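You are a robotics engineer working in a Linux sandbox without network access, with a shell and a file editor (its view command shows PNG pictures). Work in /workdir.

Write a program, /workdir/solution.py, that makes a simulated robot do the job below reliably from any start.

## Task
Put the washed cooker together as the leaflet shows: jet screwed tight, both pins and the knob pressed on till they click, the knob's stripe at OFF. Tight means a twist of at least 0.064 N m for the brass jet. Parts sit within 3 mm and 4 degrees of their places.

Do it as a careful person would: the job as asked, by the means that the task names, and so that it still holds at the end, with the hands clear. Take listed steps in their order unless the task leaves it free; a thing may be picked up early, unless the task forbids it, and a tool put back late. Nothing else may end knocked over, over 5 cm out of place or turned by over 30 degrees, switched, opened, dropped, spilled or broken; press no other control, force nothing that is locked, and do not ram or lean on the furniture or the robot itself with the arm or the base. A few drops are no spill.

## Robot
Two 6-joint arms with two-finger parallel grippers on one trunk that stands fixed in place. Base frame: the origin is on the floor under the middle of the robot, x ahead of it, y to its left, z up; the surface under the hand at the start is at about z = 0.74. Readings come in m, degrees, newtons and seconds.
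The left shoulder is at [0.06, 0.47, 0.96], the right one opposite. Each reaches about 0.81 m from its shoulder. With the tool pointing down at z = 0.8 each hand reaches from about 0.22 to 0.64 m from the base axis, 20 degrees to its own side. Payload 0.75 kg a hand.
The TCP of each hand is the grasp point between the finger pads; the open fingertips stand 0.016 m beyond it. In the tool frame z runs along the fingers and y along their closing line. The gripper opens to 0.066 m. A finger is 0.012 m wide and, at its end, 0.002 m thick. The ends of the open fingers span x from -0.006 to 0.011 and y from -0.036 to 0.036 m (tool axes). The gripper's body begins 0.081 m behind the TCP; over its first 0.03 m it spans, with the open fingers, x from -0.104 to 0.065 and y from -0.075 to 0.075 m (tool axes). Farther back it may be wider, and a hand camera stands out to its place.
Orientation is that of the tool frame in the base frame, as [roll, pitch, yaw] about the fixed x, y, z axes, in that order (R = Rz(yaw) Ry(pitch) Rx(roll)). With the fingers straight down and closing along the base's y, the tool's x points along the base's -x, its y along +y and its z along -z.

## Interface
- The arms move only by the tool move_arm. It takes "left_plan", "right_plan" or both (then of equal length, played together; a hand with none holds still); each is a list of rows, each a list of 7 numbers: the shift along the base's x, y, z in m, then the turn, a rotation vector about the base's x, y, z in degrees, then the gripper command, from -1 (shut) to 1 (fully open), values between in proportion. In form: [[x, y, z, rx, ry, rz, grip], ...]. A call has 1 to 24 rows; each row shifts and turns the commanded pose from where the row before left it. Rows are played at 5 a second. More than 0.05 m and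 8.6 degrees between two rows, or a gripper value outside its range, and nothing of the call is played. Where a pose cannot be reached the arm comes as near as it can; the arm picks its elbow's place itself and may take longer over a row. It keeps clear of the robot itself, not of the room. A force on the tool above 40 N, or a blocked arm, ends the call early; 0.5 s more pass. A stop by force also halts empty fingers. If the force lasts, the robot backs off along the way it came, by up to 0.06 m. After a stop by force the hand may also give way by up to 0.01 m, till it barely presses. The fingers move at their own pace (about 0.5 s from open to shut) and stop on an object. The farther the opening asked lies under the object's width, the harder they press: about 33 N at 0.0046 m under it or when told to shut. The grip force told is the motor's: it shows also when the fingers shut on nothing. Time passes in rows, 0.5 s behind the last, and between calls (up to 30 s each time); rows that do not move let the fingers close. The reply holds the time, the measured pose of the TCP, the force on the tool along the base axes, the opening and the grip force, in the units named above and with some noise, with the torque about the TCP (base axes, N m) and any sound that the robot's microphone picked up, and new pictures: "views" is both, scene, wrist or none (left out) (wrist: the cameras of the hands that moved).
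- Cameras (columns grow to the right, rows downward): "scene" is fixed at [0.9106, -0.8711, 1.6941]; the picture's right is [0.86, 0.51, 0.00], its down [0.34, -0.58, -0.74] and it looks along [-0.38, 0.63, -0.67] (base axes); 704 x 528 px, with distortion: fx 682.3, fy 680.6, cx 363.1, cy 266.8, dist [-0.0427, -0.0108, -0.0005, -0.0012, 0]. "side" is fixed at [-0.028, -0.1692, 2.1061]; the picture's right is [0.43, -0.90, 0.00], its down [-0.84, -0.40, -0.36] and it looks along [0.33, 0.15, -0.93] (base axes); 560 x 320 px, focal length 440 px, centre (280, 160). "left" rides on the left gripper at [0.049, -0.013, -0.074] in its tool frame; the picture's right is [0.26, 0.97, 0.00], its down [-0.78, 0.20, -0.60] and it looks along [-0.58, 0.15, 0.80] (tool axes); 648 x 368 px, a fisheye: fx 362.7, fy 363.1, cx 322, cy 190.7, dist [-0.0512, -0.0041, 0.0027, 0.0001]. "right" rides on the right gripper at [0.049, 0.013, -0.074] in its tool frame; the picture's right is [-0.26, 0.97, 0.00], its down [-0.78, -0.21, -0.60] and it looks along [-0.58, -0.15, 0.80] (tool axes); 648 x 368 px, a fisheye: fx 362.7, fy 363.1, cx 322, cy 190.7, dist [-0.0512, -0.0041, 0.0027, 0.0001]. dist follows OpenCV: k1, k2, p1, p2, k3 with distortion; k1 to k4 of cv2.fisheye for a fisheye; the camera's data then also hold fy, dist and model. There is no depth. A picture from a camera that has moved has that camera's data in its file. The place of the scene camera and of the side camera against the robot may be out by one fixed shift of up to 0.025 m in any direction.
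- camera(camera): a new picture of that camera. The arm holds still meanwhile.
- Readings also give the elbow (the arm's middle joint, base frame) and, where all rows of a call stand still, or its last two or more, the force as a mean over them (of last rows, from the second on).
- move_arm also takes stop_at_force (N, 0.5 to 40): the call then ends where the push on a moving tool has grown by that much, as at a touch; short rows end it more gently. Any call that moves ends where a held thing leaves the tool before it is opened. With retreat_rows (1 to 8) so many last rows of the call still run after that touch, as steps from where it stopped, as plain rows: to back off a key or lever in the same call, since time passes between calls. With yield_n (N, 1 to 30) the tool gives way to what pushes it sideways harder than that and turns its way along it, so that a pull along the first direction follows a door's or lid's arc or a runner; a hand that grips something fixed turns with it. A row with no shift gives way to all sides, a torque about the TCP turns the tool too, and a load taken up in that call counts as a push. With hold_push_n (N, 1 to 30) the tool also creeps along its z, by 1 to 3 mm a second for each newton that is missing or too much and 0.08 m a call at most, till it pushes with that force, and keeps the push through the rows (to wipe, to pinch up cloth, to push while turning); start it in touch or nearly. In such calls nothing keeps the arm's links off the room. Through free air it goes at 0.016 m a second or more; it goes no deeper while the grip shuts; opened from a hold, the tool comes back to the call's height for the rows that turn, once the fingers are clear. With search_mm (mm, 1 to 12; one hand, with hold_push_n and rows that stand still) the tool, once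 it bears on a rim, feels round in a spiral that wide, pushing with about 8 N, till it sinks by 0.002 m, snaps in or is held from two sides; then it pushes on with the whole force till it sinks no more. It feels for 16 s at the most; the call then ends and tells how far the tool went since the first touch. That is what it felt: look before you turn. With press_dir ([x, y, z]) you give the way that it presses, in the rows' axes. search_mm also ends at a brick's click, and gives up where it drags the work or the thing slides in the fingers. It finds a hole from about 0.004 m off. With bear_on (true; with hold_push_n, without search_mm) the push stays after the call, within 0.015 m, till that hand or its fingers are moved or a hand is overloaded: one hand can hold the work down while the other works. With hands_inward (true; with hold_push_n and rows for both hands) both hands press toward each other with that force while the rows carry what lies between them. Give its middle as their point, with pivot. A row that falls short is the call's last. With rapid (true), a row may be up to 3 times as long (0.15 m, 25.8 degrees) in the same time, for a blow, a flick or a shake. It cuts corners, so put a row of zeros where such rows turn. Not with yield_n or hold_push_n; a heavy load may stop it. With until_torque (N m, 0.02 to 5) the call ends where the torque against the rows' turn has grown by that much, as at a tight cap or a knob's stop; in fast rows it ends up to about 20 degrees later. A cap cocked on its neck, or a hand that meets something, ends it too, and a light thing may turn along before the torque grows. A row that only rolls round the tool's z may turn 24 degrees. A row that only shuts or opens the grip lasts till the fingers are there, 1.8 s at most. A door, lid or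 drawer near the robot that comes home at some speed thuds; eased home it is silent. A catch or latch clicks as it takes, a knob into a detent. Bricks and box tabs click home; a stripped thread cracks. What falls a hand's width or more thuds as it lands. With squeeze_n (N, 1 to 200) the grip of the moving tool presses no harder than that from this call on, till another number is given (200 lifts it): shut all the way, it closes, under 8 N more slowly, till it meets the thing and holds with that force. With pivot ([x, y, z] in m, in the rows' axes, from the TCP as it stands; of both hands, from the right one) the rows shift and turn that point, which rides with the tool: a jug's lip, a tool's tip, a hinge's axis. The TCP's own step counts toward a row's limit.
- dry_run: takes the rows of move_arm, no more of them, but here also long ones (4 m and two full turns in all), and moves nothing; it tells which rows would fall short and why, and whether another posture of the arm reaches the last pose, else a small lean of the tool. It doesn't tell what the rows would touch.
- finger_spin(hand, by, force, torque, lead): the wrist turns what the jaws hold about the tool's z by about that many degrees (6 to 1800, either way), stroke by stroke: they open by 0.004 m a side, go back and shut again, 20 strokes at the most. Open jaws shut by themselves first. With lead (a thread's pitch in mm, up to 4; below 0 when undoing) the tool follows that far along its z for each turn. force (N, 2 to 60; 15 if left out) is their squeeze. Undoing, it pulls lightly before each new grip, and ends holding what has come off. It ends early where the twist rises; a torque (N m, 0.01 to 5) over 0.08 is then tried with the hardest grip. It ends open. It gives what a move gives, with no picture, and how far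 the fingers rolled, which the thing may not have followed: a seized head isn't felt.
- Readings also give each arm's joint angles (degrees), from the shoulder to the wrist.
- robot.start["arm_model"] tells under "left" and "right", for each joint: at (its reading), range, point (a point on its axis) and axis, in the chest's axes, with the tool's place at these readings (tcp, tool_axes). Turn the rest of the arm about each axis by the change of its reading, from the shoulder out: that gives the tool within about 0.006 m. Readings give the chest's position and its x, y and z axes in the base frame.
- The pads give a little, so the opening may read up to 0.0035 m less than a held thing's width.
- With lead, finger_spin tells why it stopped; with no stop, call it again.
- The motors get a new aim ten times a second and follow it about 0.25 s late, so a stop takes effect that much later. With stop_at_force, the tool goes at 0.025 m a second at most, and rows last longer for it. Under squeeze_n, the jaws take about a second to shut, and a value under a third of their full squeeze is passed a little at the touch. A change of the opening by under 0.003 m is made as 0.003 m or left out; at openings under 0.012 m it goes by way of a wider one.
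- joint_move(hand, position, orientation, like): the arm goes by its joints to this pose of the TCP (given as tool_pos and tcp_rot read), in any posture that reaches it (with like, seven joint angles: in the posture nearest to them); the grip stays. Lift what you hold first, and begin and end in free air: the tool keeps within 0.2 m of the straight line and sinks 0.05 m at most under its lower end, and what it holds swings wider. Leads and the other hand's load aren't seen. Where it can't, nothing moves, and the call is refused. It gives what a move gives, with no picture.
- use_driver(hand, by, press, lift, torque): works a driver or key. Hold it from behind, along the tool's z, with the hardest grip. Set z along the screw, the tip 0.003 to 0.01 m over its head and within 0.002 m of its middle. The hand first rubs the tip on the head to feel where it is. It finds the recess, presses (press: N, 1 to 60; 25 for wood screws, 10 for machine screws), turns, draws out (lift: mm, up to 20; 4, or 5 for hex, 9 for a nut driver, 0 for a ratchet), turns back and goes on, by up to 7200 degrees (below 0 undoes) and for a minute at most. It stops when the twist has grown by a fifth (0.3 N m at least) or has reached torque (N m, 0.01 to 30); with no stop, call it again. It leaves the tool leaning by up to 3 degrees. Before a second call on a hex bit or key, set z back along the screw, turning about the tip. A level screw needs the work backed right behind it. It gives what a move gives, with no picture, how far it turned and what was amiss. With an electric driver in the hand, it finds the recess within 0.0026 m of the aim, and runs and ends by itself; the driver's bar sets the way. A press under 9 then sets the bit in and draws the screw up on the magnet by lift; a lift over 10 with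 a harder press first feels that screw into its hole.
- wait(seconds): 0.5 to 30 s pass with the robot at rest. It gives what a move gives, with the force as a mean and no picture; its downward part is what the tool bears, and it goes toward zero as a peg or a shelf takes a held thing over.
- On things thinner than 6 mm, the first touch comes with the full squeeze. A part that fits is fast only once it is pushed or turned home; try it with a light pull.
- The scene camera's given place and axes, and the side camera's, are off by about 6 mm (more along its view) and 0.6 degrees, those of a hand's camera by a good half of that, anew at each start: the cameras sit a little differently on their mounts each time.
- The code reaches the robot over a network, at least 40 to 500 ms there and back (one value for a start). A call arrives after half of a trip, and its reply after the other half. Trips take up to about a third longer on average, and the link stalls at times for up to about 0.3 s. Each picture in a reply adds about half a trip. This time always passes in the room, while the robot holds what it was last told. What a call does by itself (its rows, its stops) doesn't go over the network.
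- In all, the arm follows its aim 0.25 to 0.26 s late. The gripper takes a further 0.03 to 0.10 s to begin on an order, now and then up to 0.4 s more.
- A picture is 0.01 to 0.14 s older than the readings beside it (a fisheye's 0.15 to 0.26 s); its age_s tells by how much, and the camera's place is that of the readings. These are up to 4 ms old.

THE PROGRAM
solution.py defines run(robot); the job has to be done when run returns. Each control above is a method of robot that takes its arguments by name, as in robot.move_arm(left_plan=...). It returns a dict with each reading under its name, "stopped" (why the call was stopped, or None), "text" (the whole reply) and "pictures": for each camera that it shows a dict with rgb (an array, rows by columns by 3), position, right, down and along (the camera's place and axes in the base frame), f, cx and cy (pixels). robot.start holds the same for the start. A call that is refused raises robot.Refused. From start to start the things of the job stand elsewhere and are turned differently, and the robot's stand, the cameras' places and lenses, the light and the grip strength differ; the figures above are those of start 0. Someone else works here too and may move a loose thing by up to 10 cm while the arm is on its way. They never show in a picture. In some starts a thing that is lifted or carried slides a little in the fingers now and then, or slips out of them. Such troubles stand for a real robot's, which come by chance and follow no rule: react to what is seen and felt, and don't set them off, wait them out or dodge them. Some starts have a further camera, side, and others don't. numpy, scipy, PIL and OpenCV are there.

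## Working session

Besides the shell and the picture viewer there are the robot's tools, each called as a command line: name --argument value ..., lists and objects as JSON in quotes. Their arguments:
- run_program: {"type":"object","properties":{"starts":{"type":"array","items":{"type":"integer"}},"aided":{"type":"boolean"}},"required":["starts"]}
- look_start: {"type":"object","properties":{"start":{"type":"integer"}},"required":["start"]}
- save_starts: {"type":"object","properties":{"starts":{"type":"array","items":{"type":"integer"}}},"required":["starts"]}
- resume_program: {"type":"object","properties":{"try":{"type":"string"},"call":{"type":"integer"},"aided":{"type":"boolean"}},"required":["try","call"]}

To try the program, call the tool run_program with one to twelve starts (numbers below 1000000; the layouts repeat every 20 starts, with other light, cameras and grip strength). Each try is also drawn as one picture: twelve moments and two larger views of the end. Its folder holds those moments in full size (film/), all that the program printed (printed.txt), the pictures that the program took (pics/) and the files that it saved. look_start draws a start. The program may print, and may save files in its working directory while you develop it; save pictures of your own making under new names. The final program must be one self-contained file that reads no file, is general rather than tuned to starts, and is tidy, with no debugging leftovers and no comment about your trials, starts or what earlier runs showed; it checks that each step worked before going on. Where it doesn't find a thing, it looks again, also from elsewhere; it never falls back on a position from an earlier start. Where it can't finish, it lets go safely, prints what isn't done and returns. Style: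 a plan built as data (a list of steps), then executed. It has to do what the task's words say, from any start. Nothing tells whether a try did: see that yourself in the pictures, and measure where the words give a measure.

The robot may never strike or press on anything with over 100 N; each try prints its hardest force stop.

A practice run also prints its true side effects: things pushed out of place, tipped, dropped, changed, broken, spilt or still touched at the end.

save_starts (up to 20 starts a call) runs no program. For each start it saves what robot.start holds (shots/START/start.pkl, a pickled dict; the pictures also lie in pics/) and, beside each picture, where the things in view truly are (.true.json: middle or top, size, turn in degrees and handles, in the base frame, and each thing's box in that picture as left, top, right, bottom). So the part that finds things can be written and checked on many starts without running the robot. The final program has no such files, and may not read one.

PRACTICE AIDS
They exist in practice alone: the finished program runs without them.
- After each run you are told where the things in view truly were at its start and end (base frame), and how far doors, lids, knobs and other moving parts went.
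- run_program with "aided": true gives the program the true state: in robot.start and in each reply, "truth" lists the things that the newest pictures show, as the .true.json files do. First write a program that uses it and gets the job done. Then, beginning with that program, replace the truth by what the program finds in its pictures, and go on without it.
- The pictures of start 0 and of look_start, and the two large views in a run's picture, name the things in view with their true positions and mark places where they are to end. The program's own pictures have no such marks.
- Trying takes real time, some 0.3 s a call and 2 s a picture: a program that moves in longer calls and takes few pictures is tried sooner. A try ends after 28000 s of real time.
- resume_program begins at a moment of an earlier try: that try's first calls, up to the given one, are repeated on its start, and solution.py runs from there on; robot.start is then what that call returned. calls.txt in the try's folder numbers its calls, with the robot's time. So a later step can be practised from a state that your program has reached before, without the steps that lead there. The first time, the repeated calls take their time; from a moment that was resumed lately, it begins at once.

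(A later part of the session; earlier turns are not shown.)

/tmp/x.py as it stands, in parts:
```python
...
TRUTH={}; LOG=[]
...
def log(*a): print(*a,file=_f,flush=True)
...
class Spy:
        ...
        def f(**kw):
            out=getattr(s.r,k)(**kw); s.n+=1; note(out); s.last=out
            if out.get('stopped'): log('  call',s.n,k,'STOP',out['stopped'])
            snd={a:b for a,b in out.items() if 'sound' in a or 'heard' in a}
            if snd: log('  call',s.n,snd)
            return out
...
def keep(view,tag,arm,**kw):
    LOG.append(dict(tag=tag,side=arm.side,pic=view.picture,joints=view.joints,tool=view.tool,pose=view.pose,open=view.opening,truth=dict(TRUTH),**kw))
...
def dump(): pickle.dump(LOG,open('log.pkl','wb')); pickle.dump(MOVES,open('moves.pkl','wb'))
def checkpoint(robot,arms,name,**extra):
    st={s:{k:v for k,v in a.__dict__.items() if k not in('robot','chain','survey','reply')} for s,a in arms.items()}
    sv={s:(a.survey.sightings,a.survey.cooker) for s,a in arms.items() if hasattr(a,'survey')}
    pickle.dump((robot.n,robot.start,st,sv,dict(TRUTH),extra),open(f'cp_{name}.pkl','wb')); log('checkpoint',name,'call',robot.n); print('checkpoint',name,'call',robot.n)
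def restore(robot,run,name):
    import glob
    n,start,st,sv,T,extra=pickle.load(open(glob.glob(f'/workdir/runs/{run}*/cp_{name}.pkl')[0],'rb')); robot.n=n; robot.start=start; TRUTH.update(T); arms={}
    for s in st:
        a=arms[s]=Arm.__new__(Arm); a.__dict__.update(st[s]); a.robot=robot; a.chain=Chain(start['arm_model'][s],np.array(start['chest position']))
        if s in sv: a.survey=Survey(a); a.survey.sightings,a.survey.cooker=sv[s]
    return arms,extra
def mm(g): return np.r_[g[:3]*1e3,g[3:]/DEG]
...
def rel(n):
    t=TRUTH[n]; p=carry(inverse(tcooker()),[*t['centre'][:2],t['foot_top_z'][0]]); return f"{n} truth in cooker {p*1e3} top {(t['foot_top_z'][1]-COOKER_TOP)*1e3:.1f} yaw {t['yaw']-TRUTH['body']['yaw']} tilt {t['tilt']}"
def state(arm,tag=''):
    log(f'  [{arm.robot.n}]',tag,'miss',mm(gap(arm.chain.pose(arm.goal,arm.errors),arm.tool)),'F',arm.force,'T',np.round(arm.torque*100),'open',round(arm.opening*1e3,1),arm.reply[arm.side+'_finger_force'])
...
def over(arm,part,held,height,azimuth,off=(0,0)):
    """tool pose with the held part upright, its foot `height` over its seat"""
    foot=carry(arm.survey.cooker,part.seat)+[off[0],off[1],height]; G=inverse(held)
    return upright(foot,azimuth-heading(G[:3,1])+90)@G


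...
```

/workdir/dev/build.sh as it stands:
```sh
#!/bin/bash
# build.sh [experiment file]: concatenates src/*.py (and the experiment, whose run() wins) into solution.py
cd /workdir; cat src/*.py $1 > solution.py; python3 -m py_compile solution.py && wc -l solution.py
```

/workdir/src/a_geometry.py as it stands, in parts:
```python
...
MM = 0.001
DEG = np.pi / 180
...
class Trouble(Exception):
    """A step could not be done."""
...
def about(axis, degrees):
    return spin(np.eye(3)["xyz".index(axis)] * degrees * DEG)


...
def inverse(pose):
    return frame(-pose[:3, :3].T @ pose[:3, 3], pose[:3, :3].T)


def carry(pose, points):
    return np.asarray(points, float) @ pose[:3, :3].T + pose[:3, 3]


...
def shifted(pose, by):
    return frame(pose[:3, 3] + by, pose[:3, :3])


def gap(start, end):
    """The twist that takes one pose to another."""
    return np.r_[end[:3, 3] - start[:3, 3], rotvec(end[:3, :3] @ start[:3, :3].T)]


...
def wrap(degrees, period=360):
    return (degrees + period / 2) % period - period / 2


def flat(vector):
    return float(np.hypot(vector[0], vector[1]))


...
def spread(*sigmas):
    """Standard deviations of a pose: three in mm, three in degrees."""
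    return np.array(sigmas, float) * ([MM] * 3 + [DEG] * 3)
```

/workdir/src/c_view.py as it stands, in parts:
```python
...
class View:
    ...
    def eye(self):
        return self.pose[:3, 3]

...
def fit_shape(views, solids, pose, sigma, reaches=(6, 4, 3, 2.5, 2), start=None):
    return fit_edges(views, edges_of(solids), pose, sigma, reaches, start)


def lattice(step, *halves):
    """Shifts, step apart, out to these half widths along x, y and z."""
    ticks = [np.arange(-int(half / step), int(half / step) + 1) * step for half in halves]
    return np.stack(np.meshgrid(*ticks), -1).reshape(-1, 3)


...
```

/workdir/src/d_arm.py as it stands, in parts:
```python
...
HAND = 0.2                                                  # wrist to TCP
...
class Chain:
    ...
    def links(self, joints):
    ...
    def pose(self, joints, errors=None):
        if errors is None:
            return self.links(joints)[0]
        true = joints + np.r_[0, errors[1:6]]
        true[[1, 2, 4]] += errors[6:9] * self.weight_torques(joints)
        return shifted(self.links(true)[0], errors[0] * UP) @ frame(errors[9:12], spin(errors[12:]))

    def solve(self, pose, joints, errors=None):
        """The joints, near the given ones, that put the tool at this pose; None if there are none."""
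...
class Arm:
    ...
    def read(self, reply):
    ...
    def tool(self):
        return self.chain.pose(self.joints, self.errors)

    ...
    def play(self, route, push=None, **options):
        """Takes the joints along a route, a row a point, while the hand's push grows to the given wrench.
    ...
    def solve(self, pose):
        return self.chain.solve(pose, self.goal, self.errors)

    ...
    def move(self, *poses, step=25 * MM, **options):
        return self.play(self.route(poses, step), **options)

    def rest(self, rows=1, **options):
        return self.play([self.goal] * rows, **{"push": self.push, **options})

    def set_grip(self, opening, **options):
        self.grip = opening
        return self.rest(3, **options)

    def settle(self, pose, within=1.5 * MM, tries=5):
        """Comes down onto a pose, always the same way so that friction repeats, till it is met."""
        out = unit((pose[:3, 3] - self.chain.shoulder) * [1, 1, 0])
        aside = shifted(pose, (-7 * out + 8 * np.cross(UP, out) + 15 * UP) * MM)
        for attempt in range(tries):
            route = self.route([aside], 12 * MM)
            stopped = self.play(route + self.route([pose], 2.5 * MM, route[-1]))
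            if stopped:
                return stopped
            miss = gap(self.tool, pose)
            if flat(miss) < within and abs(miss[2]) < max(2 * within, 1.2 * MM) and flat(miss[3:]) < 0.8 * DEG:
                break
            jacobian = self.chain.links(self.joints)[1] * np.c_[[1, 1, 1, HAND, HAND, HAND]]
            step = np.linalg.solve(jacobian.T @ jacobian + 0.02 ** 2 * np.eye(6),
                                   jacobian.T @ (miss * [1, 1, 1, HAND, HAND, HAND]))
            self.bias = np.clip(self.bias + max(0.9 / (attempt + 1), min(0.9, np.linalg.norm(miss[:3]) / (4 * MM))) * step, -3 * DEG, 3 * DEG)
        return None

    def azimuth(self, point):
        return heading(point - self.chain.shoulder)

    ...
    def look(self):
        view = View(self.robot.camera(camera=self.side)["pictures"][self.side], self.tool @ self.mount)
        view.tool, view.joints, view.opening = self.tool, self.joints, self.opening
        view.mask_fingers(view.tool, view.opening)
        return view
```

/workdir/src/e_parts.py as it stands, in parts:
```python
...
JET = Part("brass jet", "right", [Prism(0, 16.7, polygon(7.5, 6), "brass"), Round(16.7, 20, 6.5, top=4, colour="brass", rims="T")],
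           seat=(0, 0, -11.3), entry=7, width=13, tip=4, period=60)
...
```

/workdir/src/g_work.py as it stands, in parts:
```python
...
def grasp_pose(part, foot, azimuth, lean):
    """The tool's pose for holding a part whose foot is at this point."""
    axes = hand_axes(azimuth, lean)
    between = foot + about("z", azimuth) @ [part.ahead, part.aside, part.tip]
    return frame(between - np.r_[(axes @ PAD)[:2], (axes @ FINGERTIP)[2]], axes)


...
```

```bash
cd /workdir/dev
python3 - <<'E'
s=open('../src/d_arm.py').read()
a=s.index("    def settle(self"); b=s.index("    def azimuth(self")
s=s[:a]+'''    def swoop(self, pose, *onward):
        """Comes down onto a pose at a slant, always the same way so that friction repeats, and goes on."""
        aside = about("z", self.azimuth(pose[:3, 3])) @ [-7 * MM, 8 * MM, 15 * MM]
        route = self.route([shifted(pose, aside)], 12 * MM)
        route += self.route([pose], 2.5 * MM, route[-1])
        return self.play(route + self.route(onward, 1.2 * MM, route[-1]))

    def settle(self, pose, within=1.5 * MM, least=1):
        """Swoops onto a pose in free air and trims the commands, till the pose is met."""
        weights = np.array([1, 1, 1, HAND, HAND, HAND])
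        for attempt in range(1, 8):
            if self.swoop(pose):
                raise Trouble(f"the {self.side} arm met something")
            miss = gap(self.tool, pose) * weights
            good = flat(miss) < within and abs(miss[2]) < 1.5 * within and flat(miss[3:]) < DEG * HAND
            if good and least == 1:
                return
            jacobian = self.chain.links(self.joints)[1] * weights[:, None]
            step = np.linalg.solve(jacobian.T @ jacobian + 0.02 ** 2 * np.eye(6), jacobian.T @ miss)
            gain = np.clip(np.linalg.norm(miss[:3]) / (3 * MM), 0.9 / attempt, 0.9)
            self.bias = np.clip(self.bias + gain * step, -3 * DEG, 3 * DEG)
            if good and attempt >= least:
                return

'''+s[b:]
open('../src/d_arm.py','w').write(s)
E
cat >> x0.py <<'E'
def down(n): return np.array([0,0,-n,0,0,0.])
def foot(arm,part,held):
    seat=carry(arm.survey.cooker,part.seat); return about('z',arm.azimuth(seat)).T@((arm.tool@held)[:3,3]-seat)*1e3
def land(arm,part,held,az,entry,depth=4,need=1.8,capture=.9,tries=12,n=None):
    seat=carry(arm.survey.cooker,part.seat); R=about('z',arm.azimuth(seat))
    arm.settle(over(arm,part,held,(entry+3)*MM,az),.9*MM,3); state(arm,'settled')
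    grid=lattice(.25,3,3,0); belief=np.exp(-((grid/[1,.7,1])**2).sum(1)/2)
    for k in range(tries):
        gain=[(belief*np.exp(-((grid-g)**2).sum(1)/capture**2)).sum() for g in grid]; aim=grid[np.argmax(gain)]
        o=(R@(aim-[.4,0,0]))[:2]*MM
        arm.swoop(over(arm,part,held,(entry+.3)*MM,az,o),over(arm,part,held,(entry-depth)*MM,az,o)); f=foot(arm,part,held)
        log('  try',k,'aim',aim[:2],'foot',f,rel(n) if n else '')
        if f[2]<entry-need: return True
        for back in (0,1): belief*=1-.7*np.exp(-(np.linalg.norm((grid-f+[back,0,0])[:,:2],axis=1)/capture)**4)
        arm.move(over(arm,part,held,(entry+5)*MM,az,o),step=4*MM)
    return False
E
cat > x1.py <<'E'


def run(robot):
    robot=Spy(robot)
    try:
        arms,X=restore(robot,'013','hover'); arm=arms['right']; held=X['held']; lean=X['lean']
        seat=carry(arm.survey.cooker,JET.seat); az=arm.azimuth(seat)
        v=arm.look(); f=fit_shape([v],JET.solids,arm.tool@held,spread(.3,.5,.5,2,2,2)); log('held',mm(gap(arm.tool@held,f.pose))); held=inverse(arm.tool)@f.pose
        if not land(arm,JET,held,az+30,8.4,n='jet'): return
        checkpoint(robot,arms,'on',held=held,lean=lean)
        h=foot(arm,JET,held)[2]*MM
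        for k in range(5):
            arm.move(*[over(arm,JET,held,h-1.5*MM,az+a) for a in range(25,-31,-5)]); state(arm,'turned'); log(foot(arm,JET,held),rel('jet')); h=foot(arm,JET,held)[2]*MM
            arm.move(over(arm,JET,held,h,az-30)); arm.set_grip(24*MM); state(arm,'open'); log(rel('jet')); arm.move(*[over(arm,JET,held,h,az+a) for a in range(-25,31,5)]); state(arm,'back'); log(foot(arm,JET,held),rel('jet')); keep(arm.look(),'jet',arm,held=held)
            if TRUTH['jet']['tilt']>20: break
            arm.set_grip(0,squeeze_n=10); arm.rest(3); state(arm,'closed'); log(rel('jet'))
    finally: dump()
E
cat x0.py x1.py > /tmp/x.py; ./build.sh /tmp/x.py
```

```text
923 solution.py
```

resume_program --try "013_start0" --call 98 --aided true

```text
start 0: the program ran to its end; ended at 219 s after 44 calls; force stops 0; side effects: hob jet is still touched; picture: runs/019_start0/film.png
truly, at the start (base frame, m): spare cooker body middle [0.495, 0.034, 0.785], turned -93.0 degrees; mixing tube middle [0.63, -0.381, 0.761], turned -91.0 degrees; burner head middle [0.415, -0.189, 0.755], turned -91.0 degrees; brass burner crown middle [0.414, -0.291, 0.754], turned -91.0 degrees; burner cap middle [0.466, -0.377, 0.751], turned -91.0 degrees; drip ring middle [0.584, -0.241, 0.753], turned -91.0 degrees; spare pan support middle [0.573, 0.329, 0.774], turned -89.0 degrees; knob collar middle [0.4, 0.415, 0.748], turned -89.0 degrees; brass jet middle [0.551, -0.38, 0.754], turned 89.0 degrees; spare cooker knob middle [0.378, 0.347, 0.756], turned -121.0 degrees; spark pin middle [0.402, 0.232, 0.765], turned 91.0 degrees; flame sensor middle [0.401, 0.272, 0.765], turned 91.0 degrees; pin block middle [0.402, 0.252, 0.75], turned -89.0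 degrees; pan support tray middle [0.519, 0.329, 0.747], turned -89.0 degrees; burner tray middle [0.522, -0.277, 0.747], turned -91.0 degrees
truly, at the end (base frame, m): spare cooker body middle [0.495, 0.034, 0.785], turned -93.0 degrees; mixing tube middle [0.631, -0.381, 0.761], turned -91.0 degrees; burner head middle [0.415, -0.189, 0.755], turned -91.0 degrees; brass burner crown middle [0.414, -0.291, 0.754], turned -91.0 degrees; burner cap middle [0.466, -0.377, 0.751], turned -91.0 degrees; drip ring middle [0.584, -0.241, 0.753], turned -91.0 degrees; spare pan support middle [0.573, 0.329, 0.774], turned -89.0 degrees; knob collar middle [0.4, 0.415, 0.748], turned -89.0 degrees; brass jet middle [0.52, 0.033, 0.812], turned -104.0 degrees; spare cooker knob middle [0.378, 0.347, 0.756], turned -121.0 degrees; pin block middle [0.402, 0.252, 0.75], turned -89.0 degrees; cooker leaflet middle [0.81, 0.049, 0.873], turned -92.0 degrees; pan support tray middle [0.519, 0.329, 0.747], turned -89.0 degrees; burner tray middle [0.522, -0.277, 0.747], turned -91.0 degrees
checkpoint on call 107
```

```bash
cd /workdir; cat runs/019_start0/log.txt
```

```text
held [ 0.6 -0.4  0.1 -1.5 -0.1 -2.1]
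  [102] settled miss [ 0.3 -0.7 -0.3 -0.1  0.3 -0.3] F [-12.5  -9.6   2.1] T [ 4.  2. -6.] open 13.4 32.4
  try 0 aim [0. 0.] foot [ 2.4 -1.3  8.3] jet truth in cooker [ 2.3  1.4 -2.5] top 18.5 yaw 265.0 tilt 4
  try 1 aim [0. 0.] foot [ 0.8 -0.8  7.4] jet truth in cooker [ 0.3  0.3 -3.5] top 17.5 yaw 265.0 tilt 3
  try 2 aim [-0.2  0.2] foot [ 0.5 -0.4  5.5] jet truth in cooker [ 0.3  0.3 -5.5] top 14.5 yaw 266.0 tilt 0
checkpoint on call 107
  [108] turned miss [ 1.1 -0.5  1.   0.5  0.1 -0.1] F [ -8.3 -12.2   2.7] T [ 4.  6. 12.] open 13.3 32.9
[ 0.5 -1.   5. ] jet truth in cooker [ 0.3  0.3 -5.5] top 14.5 yaw 211.0 tilt 0
  [110] open miss [-1.9  1.9  0.3  0.1  0.   0.1] F [-5.2 -8.6 -0.5] T [ 3. -4. -1.] open 24.2 0.0
jet truth in cooker [ 0.3  0.3 -5.5] top 14.5 yaw 211.0 tilt 0
  [111] back miss [ 2.2 -1.4  0.8 -0.  -0.2 -0.5] F [-11.6 -10.1   2.6] T [ 0. -9. -8.] open 24.2 0.1
[ 0.5 -2.6  5.8] jet truth in cooker [ 0.3  0.3 -5.5] top 14.5 yaw 212.0 tilt 0
  [114] closed miss [ 0.5  0.2  0.9 -0.1 -0.1  0.3] F [-13.2 -11.4   2.6] T [ 9. -7.  0.] open 13.9 9.1
jet truth in cooker [ 0.3  0.3 -5.5] top 14.5 yaw 212.0 tilt 0
  [115] turned miss [ 2.1 -0.3  1.6  0.5 -0.1  0.1] F [ -4.7 -10.    0.9] T [ 3. -6.  6.] open 12.5 10.0
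[ 1.4 -1.7  5.1] jet truth in cooker [ 0.3  0.3 -5.5] top 14.5 yaw 170.0 tilt 0
  [117] open miss [-1.6  3.6  0.7  0.6 -0.2  0.2] F [ 5.6  7.9 -2.6] T [-6.  3. -5.] open 24.5 0.1
jet truth in cooker [ 0.3  0.3 -5.5] top 14.5 yaw 170.0 tilt 0
  [118] back miss [ 1.  -0.9  0.2 -0.1 -0.3 -0.4] F [-12.2  -9.3   1.9] T [-4. -7. -7.] open 24.5 0.1
[ 0.1 -1.5  5.3] jet truth in cooker [ 0.3  0.3 -5.5] top 14.5 yaw 170.0 tilt 0
  [121] closed miss [ 0.5  1.   0.8  0.2 -0.2  0.1] F [-9.4 -8.1  2.6] T [  8. -12.  -1.] open 12.5 10.2
jet truth in cooker [ 0.3  0.3 -5.5] top 14.5 yaw 169.0 tilt 0
  [122] turned miss [ 2.3 -0.3  1.7  0.8 -0.2 -0.1] F [ -4.3 -10.5   1.2] T [ 3. -2.  9.] open 12.5 9.8
[ 1.6 -1.8  5.3] jet truth in cooker [ 0.3  0.3 -5.5] top 14.5 yaw 111.0 tilt 0
  [124] open miss [-2.4  1.5 -0.6  0.3  0.2 -0. ] F [-1.  -2.2 -2.9] T [13. -7.  3.] open 24.4 0.1
jet truth in cooker [ 0.3  0.3 -5.5] top 14.5 yaw 110.0 tilt 0
  [125] back miss [ 0.8 -0.9 -0.1  0.  -0.3 -0.5] F [-11.4  -9.5   2.6] T [ -1.  -7. -10.] open 24.4 0.0
[-0.  -1.3  5.2] jet truth in cooker [ 0.3  0.3 -5.5] top 14.5 yaw 111.0 tilt 0
  [128] closed miss [ 0.4  0.3  1.1  0.1 -0.2  0.2] F [-9.8 -8.5  1.9] T [10. -8. -4.] open 12.5 8.0
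jet truth in cooker [ 0.3  0.3 -5.5] top 14.5 yaw 110.0 tilt 0
  [129] turned miss [ 2.2 -0.4  1.5  0.5 -0.3  0. ] F [-4.8 -9.7  0.8] T [ -3. -13.  10.] open 12.5 8.1
[ 1.4 -1.8  5.3] jet truth in cooker [ 0.3  0.3 -5.5] top 14.5 yaw 52.0 tilt 0
  [131] open miss [-1.6  2.8 -0.1  0.6 -0.1  0.1] F [ 4.8  6.3 -2.4] T [-4.  3. -2.] open 23.7 0.0
jet truth in cooker [ 0.3  0.3 -5.5] top 14.5 yaw 51.0 tilt 0
  [132] back miss [ 2.1 -1.3  0.1 -0.  -0.1 -0.4] F [-11.3 -10.    2.2] T [ -3.  -7. -11.] open 23.5 0.0
[ 0.4 -2.5  5.4] jet truth in cooker [ 0.3  0.3 -5.5] top 14.5 yaw 51.0 tilt 0
  [135] closed miss [ 0.4  0.9  1.   0.2 -0.1  0.2] F [-10.   -7.6   0.9] T [ 6. -8. -3.] open 12.5 8.7
jet truth in cooker [ 0.3  0.3 -5.5] top 14.5 yaw 49.0 tilt 0
  [136] turned miss [ 2.  -0.2  1.7  0.8 -0.  -0.2] F [-5.3 -9.3  1. ] T [ 7. -1. 10.] open 12.5 8.9
[ 1.4 -1.4  5.5] jet truth in cooker [ 0.3  0.3 -6.5] top 13.5 yaw -9.0 tilt 0
  [138] open miss [-2.   3.   0.8  0.5  0.1  0.1] F [ 2.8  3.8 -2.7] T [ -5.   0. -11.] open 23.5 0.1
jet truth in cooker [ 0.3  0.3 -6.5] top 13.5 yaw -9.0 tilt 0
  [139] back miss [ 1.2 -1.8  1.2 -0.1 -0.2 -0.6] F [-11.3  -9.7   1.8] T [-4. -2. -6.] open 23.5 0.1
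[-0.5 -2.2  6.7] jet truth in cooker [ 0.3  0.3 -6.5] top 13.5 yaw -9.0 tilt 0
  [142] closed miss [ 0.4 -0.3  1.2  0.  -0.1  0. ] F [0.8 0.6 3. ] T [-12.  11.  10.] open 12.5 8.2
jet truth in cooker [ 0.3  0.3 -6.5] top 13.5 yaw -11.0 tilt 0
```

```bash
cd /workdir/dev; cat >> x0.py <<'E'
def xscrew(arm,held,lean,squeeze=10,strokes=50):
    seat=carry(arm.survey.cooker,JET.seat); az=arm.azimuth(seat)
    axis=np.r_[(arm.tool@held)[:2,3],seat[2]+3*MM]
    def at(a): return grasp_pose(JET,axis,az+a,lean)
    h=(arm.tool@held)[2,3]-seat[2]; off=(axis-seat)[:2]
    arm.move(*[over(arm,JET,held,h-1*MM,az+a,off) for a in range(23,-31,-7)],over(arm,JET,held,h-1*MM,az-30,off))
    for k in range(strokes):
        arm.grip=24*MM; arm.play([arm.goal]*2+arm.route([at(a) for a in np.linspace(-30,30,10)[1:]],25*MM)); y0=TRUTH['jet']['yaw']; m=mm(gap(at(30),arm.tool))[:3]
        arm.grip=0; arm.rest(3,squeeze_n=squeeze); o=[arm.opening]; T=[]; F=[]
        for a in (30,0):
            arm.move(*[at(a-b) for b in (6,12,18,24,30)]); o.append(arm.opening); T.append(arm.torque[2]*100); F.append(arm.reply['right_finger_force'])
        log(k,arm.robot.n,'back',m,'open',np.array(o)*1e3,'T',np.round(T),F,'turned',wrap(TRUTH['jet']['yaw']-y0),TRUTH['jet']['foot_top_z'],'miss',mm(gap(at(-30),arm.tool)))
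        if max(o[1:])>13.9*MM and k>10: return at
E
cat > x1.py <<'E'


def run(robot):
    robot=Spy(robot)
    try:
        arms,X=restore(robot,'019','on'); arm=arms['right']; held=X['held']; lean=X['lean']
        at=xscrew(arm,held,lean)
        arm.set_grip(24*MM); keep(arm.look(),'tight',arm); checkpoint(robot,arms,'tight',lean=lean,axis=at(0))
        for sq in (6,10,15,22,33):
            arm.move(*[at(a) for a in np.linspace(-30,30,10)[1:]]); arm.grip=0; arm.rest(5,squeeze_n=sq); log('squeeze',sq,arm.opening,arm.reply['right_finger_force'],TRUTH['jet']['yaw'])
            for a in range(24,-31,-6):
                arm.move(at(a)); log('    ',a,round(arm.opening*1e3,1),np.round(arm.torque*100),TRUTH['jet']['yaw'],mm(gap(at(a),arm.tool))[3:])
            arm.set_grip(24*MM)
    finally: dump()
E
cat x0.py x1.py > /tmp/x.py; ./build.sh /tmp/x.py
```

```text
933 solution.py
```

resume_program --try "019_start0" --call 107 --aided true

```text
start 0: the program ran to its end; ended at 345 s after 116 calls; force stops 0; side effects: hob jet is still touched; picture: runs/020_start0/film.png
truly, at the start (base frame, m): spare cooker body middle [0.495, 0.034, 0.785], turned -93.0 degrees; mixing tube middle [0.63, -0.381, 0.761], turned -91.0 degrees; burner head middle [0.415, -0.189, 0.755], turned -91.0 degrees; brass burner crown middle [0.414, -0.291, 0.754], turned -91.0 degrees; burner cap middle [0.466, -0.377, 0.751], turned -91.0 degrees; drip ring middle [0.584, -0.241, 0.753], turned -91.0 degrees; spare pan support middle [0.573, 0.329, 0.774], turned -89.0 degrees; knob collar middle [0.4, 0.415, 0.748], turned -89.0 degrees; brass jet middle [0.551, -0.38, 0.754], turned 89.0 degrees; spare cooker knob middle [0.378, 0.347, 0.756], turned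 -121.0 degrees; spark pin middle [0.402, 0.232, 0.765], turned 91.0 degrees; flame sensor middle [0.401, 0.272, 0.765], turned 91.0 degrees; pin block middle [0.402, 0.252, 0.75], turned -89.0 degrees; pan support tray middle [0.519, 0.329, 0.747], turned -89.0 degrees; burner tray middle [0.522, -0.277, 0.747], turned -91.0 degrees
truly, at the end (base frame, m): spare cooker body middle [0.495, 0.034, 0.785], turned -93.0 degrees; mixing tube middle [0.631, -0.381, 0.761], turned -91.0 degrees; burner head middle [0.415, -0.189, 0.755], turned -91.0 degrees; brass burner crown middle [0.414, -0.291, 0.754], turned -91.0 degrees; burner cap middle [0.466, -0.377, 0.751], turned -91.0 degrees; drip ring middle [0.584, -0.241, 0.753], turned -91.0 degrees; spare pan support middle [0.573, 0.329, 0.774], turned -89.0 degrees; knob collar middle [0.4, 0.415, 0.748], turned -89.0 degrees; brass jet middle [0.52, 0.032, 0.81], turned -152.0 degrees; spare cooker knob middle [0.378, 0.347, 0.756], turned -121.0 degrees; pin block middle [0.402, 0.252, 0.75], turned -89.0 degrees; cooker leaflet middle [0.81, 0.049, 0.873], turned -92.0 degrees; pan support tray middle [0.519, 0.329, 0.747], turned -89.0 degrees; burner tray middle [0.522, -0.277, 0.747], turned -91.0 degrees
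checkpoint tight call 158
```

```bash
cd /workdir; awk 'NR<4||NR>24' runs/020_start0/log.txt | cut -c1-190
```

```text
0 112 back [ 1.8 -1.5  0.4] open [14.  13.9 14. ] T [ 3. 10.] [9.5, 9.5] turned -59.0 [0.803, 0.823] miss [ 0.8  0.   0.6  0.8  0.1 -0. ]
1 116 back [ 2.  -1.9  0. ] open [14.1 14.  14. ] T [1. 8.] [9.6, 9.1] turned -61.0 [0.803, 0.823] miss [ 0.9 -0.  -0.3  0.4 -0.  -0. ]
2 120 back [ 1.5 -0.4  0.1] open [14.  13.9 13.9] T [ 8. 12.] [8.4, 8.9] turned -62.0 [0.802, 0.822] miss [ 1.8  0.3  0.9  0.8 -0.3 -0.1]
squeeze 10 0.014 9.2 62.0
     24 14.1 [-5. 20. 12.] 55.0 [ 0.   0.1 -0.1]
     18 14.1 [-5. 17.  9.] 50.0 [-0.1  0.2 -0.1]
     12 14.0 [-9. 14. 10.] 44.0 [ 0.4  0.1 -0.2]
     6 14.0 [-9. 13. 11.] 38.0 [ 0.4  0.2 -0.2]
     0 14.0 [-8. 16.  4.] 32.0 [ 0.5 -0.2 -0.2]
     -6 14.1 [ 8. -7. 10.] 27.0 [ 0.6 -0.  -0.1]
     -12 14.0 [10. -3.  6.] 21.0 [ 0.5 -0.1 -0.2]
     -18 14.0 [ 7. -1.  6.] 15.0 [ 0.5 -0.1 -0.3]
     -24 14.0 [11.  0.  7.] 9.0 [ 0.4 -0.2 -0.1]
     -30 14.0 [13. -2.  8.] 3.0 [ 0.7  0.  -0.1]
squeeze 15 0.0136 13.0 2.0
     24 13.4 [-7. 20. 13.] 0.0 [ 0.1  0.1 -0. ]
     18 13.4 [-6. 19.  7.] -4.0 [ 0.1  0.1 -0.1]
     12 13.4 [-5. 23.  3.] -8.0 [ 0.2 -0.2 -0. ]
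     6 13.4 [-7. 16.  8.] -13.0 [ 0.5 -0.  -0.2]
     0 13.4 [-1. 14.  7.] -18.0 [ 0.5 -0.  -0.1]
     -6 12.5 [ 17. -17.   5.] -19.0 [ 0.7 -0.2 -0.1]
     -12 12.3 [15. -8.  7.] -25.0 [ 0.7 -0.2 -0.2]
     -18 12.3 [14. -4. 12.] -31.0 [ 0.7 -0.2 -0. ]
     -24 12.3 [12. -4. 10.] -37.0 [ 1.  -0.4  0.1]
     -30 12.3 [ 7. -1. 10.] -43.0 [ 0.9 -0.4  0.1]
squeeze 22 0.0139 19.1 -42.0
     24 13.9 [-8. 14.  9.] -46.0 [-0.  -0.1  0.1]
     18 13.9 [-13.  13.   9.] -48.0 [ 0.2  0.1 -0. ]
     12 13.4 [-17.  16.   7.] -52.0 [-0.1  0.3  0. ]
     6 13.4 [-15.  12.  11.] -57.0 [0.4 0.1 0.1]
     0 13.4 [ 4. -8.  8.] -63.0 [ 0.3 -0.1 -0.1]
     -6 13.4 [  0. -11.   8.] -69.0 [ 0.6 -0.2 -0.2]
     -12 13.3 [  6. -14.   2.] -74.0 [ 0.4 -0.1 -0.1]
     -18 13.3 [ 3. -5. 10.] -80.0 [ 0.5 -0.4 -0. ]
     -24 13.3 [  2. -11.  10.] -86.0 [ 0.6 -0.1  0.2]
     -30 13.3 [ 0.  1. 10.] -92.0 [ 0.4 -0.3 -0. ]
squeeze 33 0.0133 32.3 -93.0
     24 13.2 [-7. 11. 12.] -98.0 [-0.   0.1  0.3]
     18 13.2 [-10.  18.  10.] -104.0 [-0.   0.1  0.2]
     12 13.2 [-14.  15.   9.] -110.0 [0.1 0.2 0.2]
     6 13.2 [-17.  15.   7.] -116.0 [ 0.1 -0.1 -0.1]
     0 13.2 [-22.  16.   2.] -122.0 [ 0.1 -0.1 -0.2]
     -6 13.2 [ 3. -8. 12.] -128.0 [ 0.2 -0.3 -0.1]
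     -12 13.2 [ 1. -7. 14.] -134.0 [ 0.4 -0.3 -0.2]
     -18 13.2 [ -3. -12.   8.] -140.0 [ 0.4 -0.4 -0.1]
     -24 13.2 [-7. -2.  9.] -146.0 [ 0.4 -0.3  0. ]
     -30 13.0 [-1. -6. 13.] -152.0 [ 0.2 -0.1  0.2]
```

```bash
cd /workdir; ls; ls src dev runs; wc -l src/*.py dev/*.py
```

```text
__pycache__
dev
pics
runs
shots
solution.py
src
start0
tmp
dev:
b2.py
b3.py
base0.py
bodyfit.py
build.sh
core.py
fing.py
fing2.py
jx.py
kin0.py
lay.py
mont.py
plot.py
shapefit.py
sheet.py
show.py
t1.py
t2.py
t3.py
t4.py
t5.py
vis0.py
x0.py
x1.py

runs:
002_start1
003_start0
004_start10
005_start2
006_start9
007_start9
008_start9
009_start9
010_start9
011_start9
012_start0
013_start0
014_start0
015_start0
016_start0
017_start0
018_start0
019_start0
020_start0

src:
a_geometry.py
b_shapes.py
c_view.py
d_arm.py
e_parts.py
f_survey.py
g_work.py
   92 src/a_geometry.py
  116 src/b_shapes.py
  190 src/c_view.py
  217 src/d_arm.py
   62 src/e_parts.py
   92 src/f_survey.py
   29 src/g_work.py
   12 dev/b2.py
   24 dev/b3.py
   42 dev/base0.py
   98 dev/bodyfit.py
   28 dev/core.py
   18 dev/fing.py
   45 dev/fing2.py
   22 dev/jx.py
   12 dev/kin0.py
   24 dev/lay.py
   10 dev/mont.py
   10 dev/plot.py
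   53 dev/shapefit.py
   17 dev/sheet.py
   10 dev/show.py
    8 dev/t1.py
   12 dev/t2.py
   13 dev/t3.py
   19 dev/t4.py
   14 dev/t5.py
   36 dev/vis0.py
  121 dev/x0.py
   14 dev/x1.py
 1460 total
```

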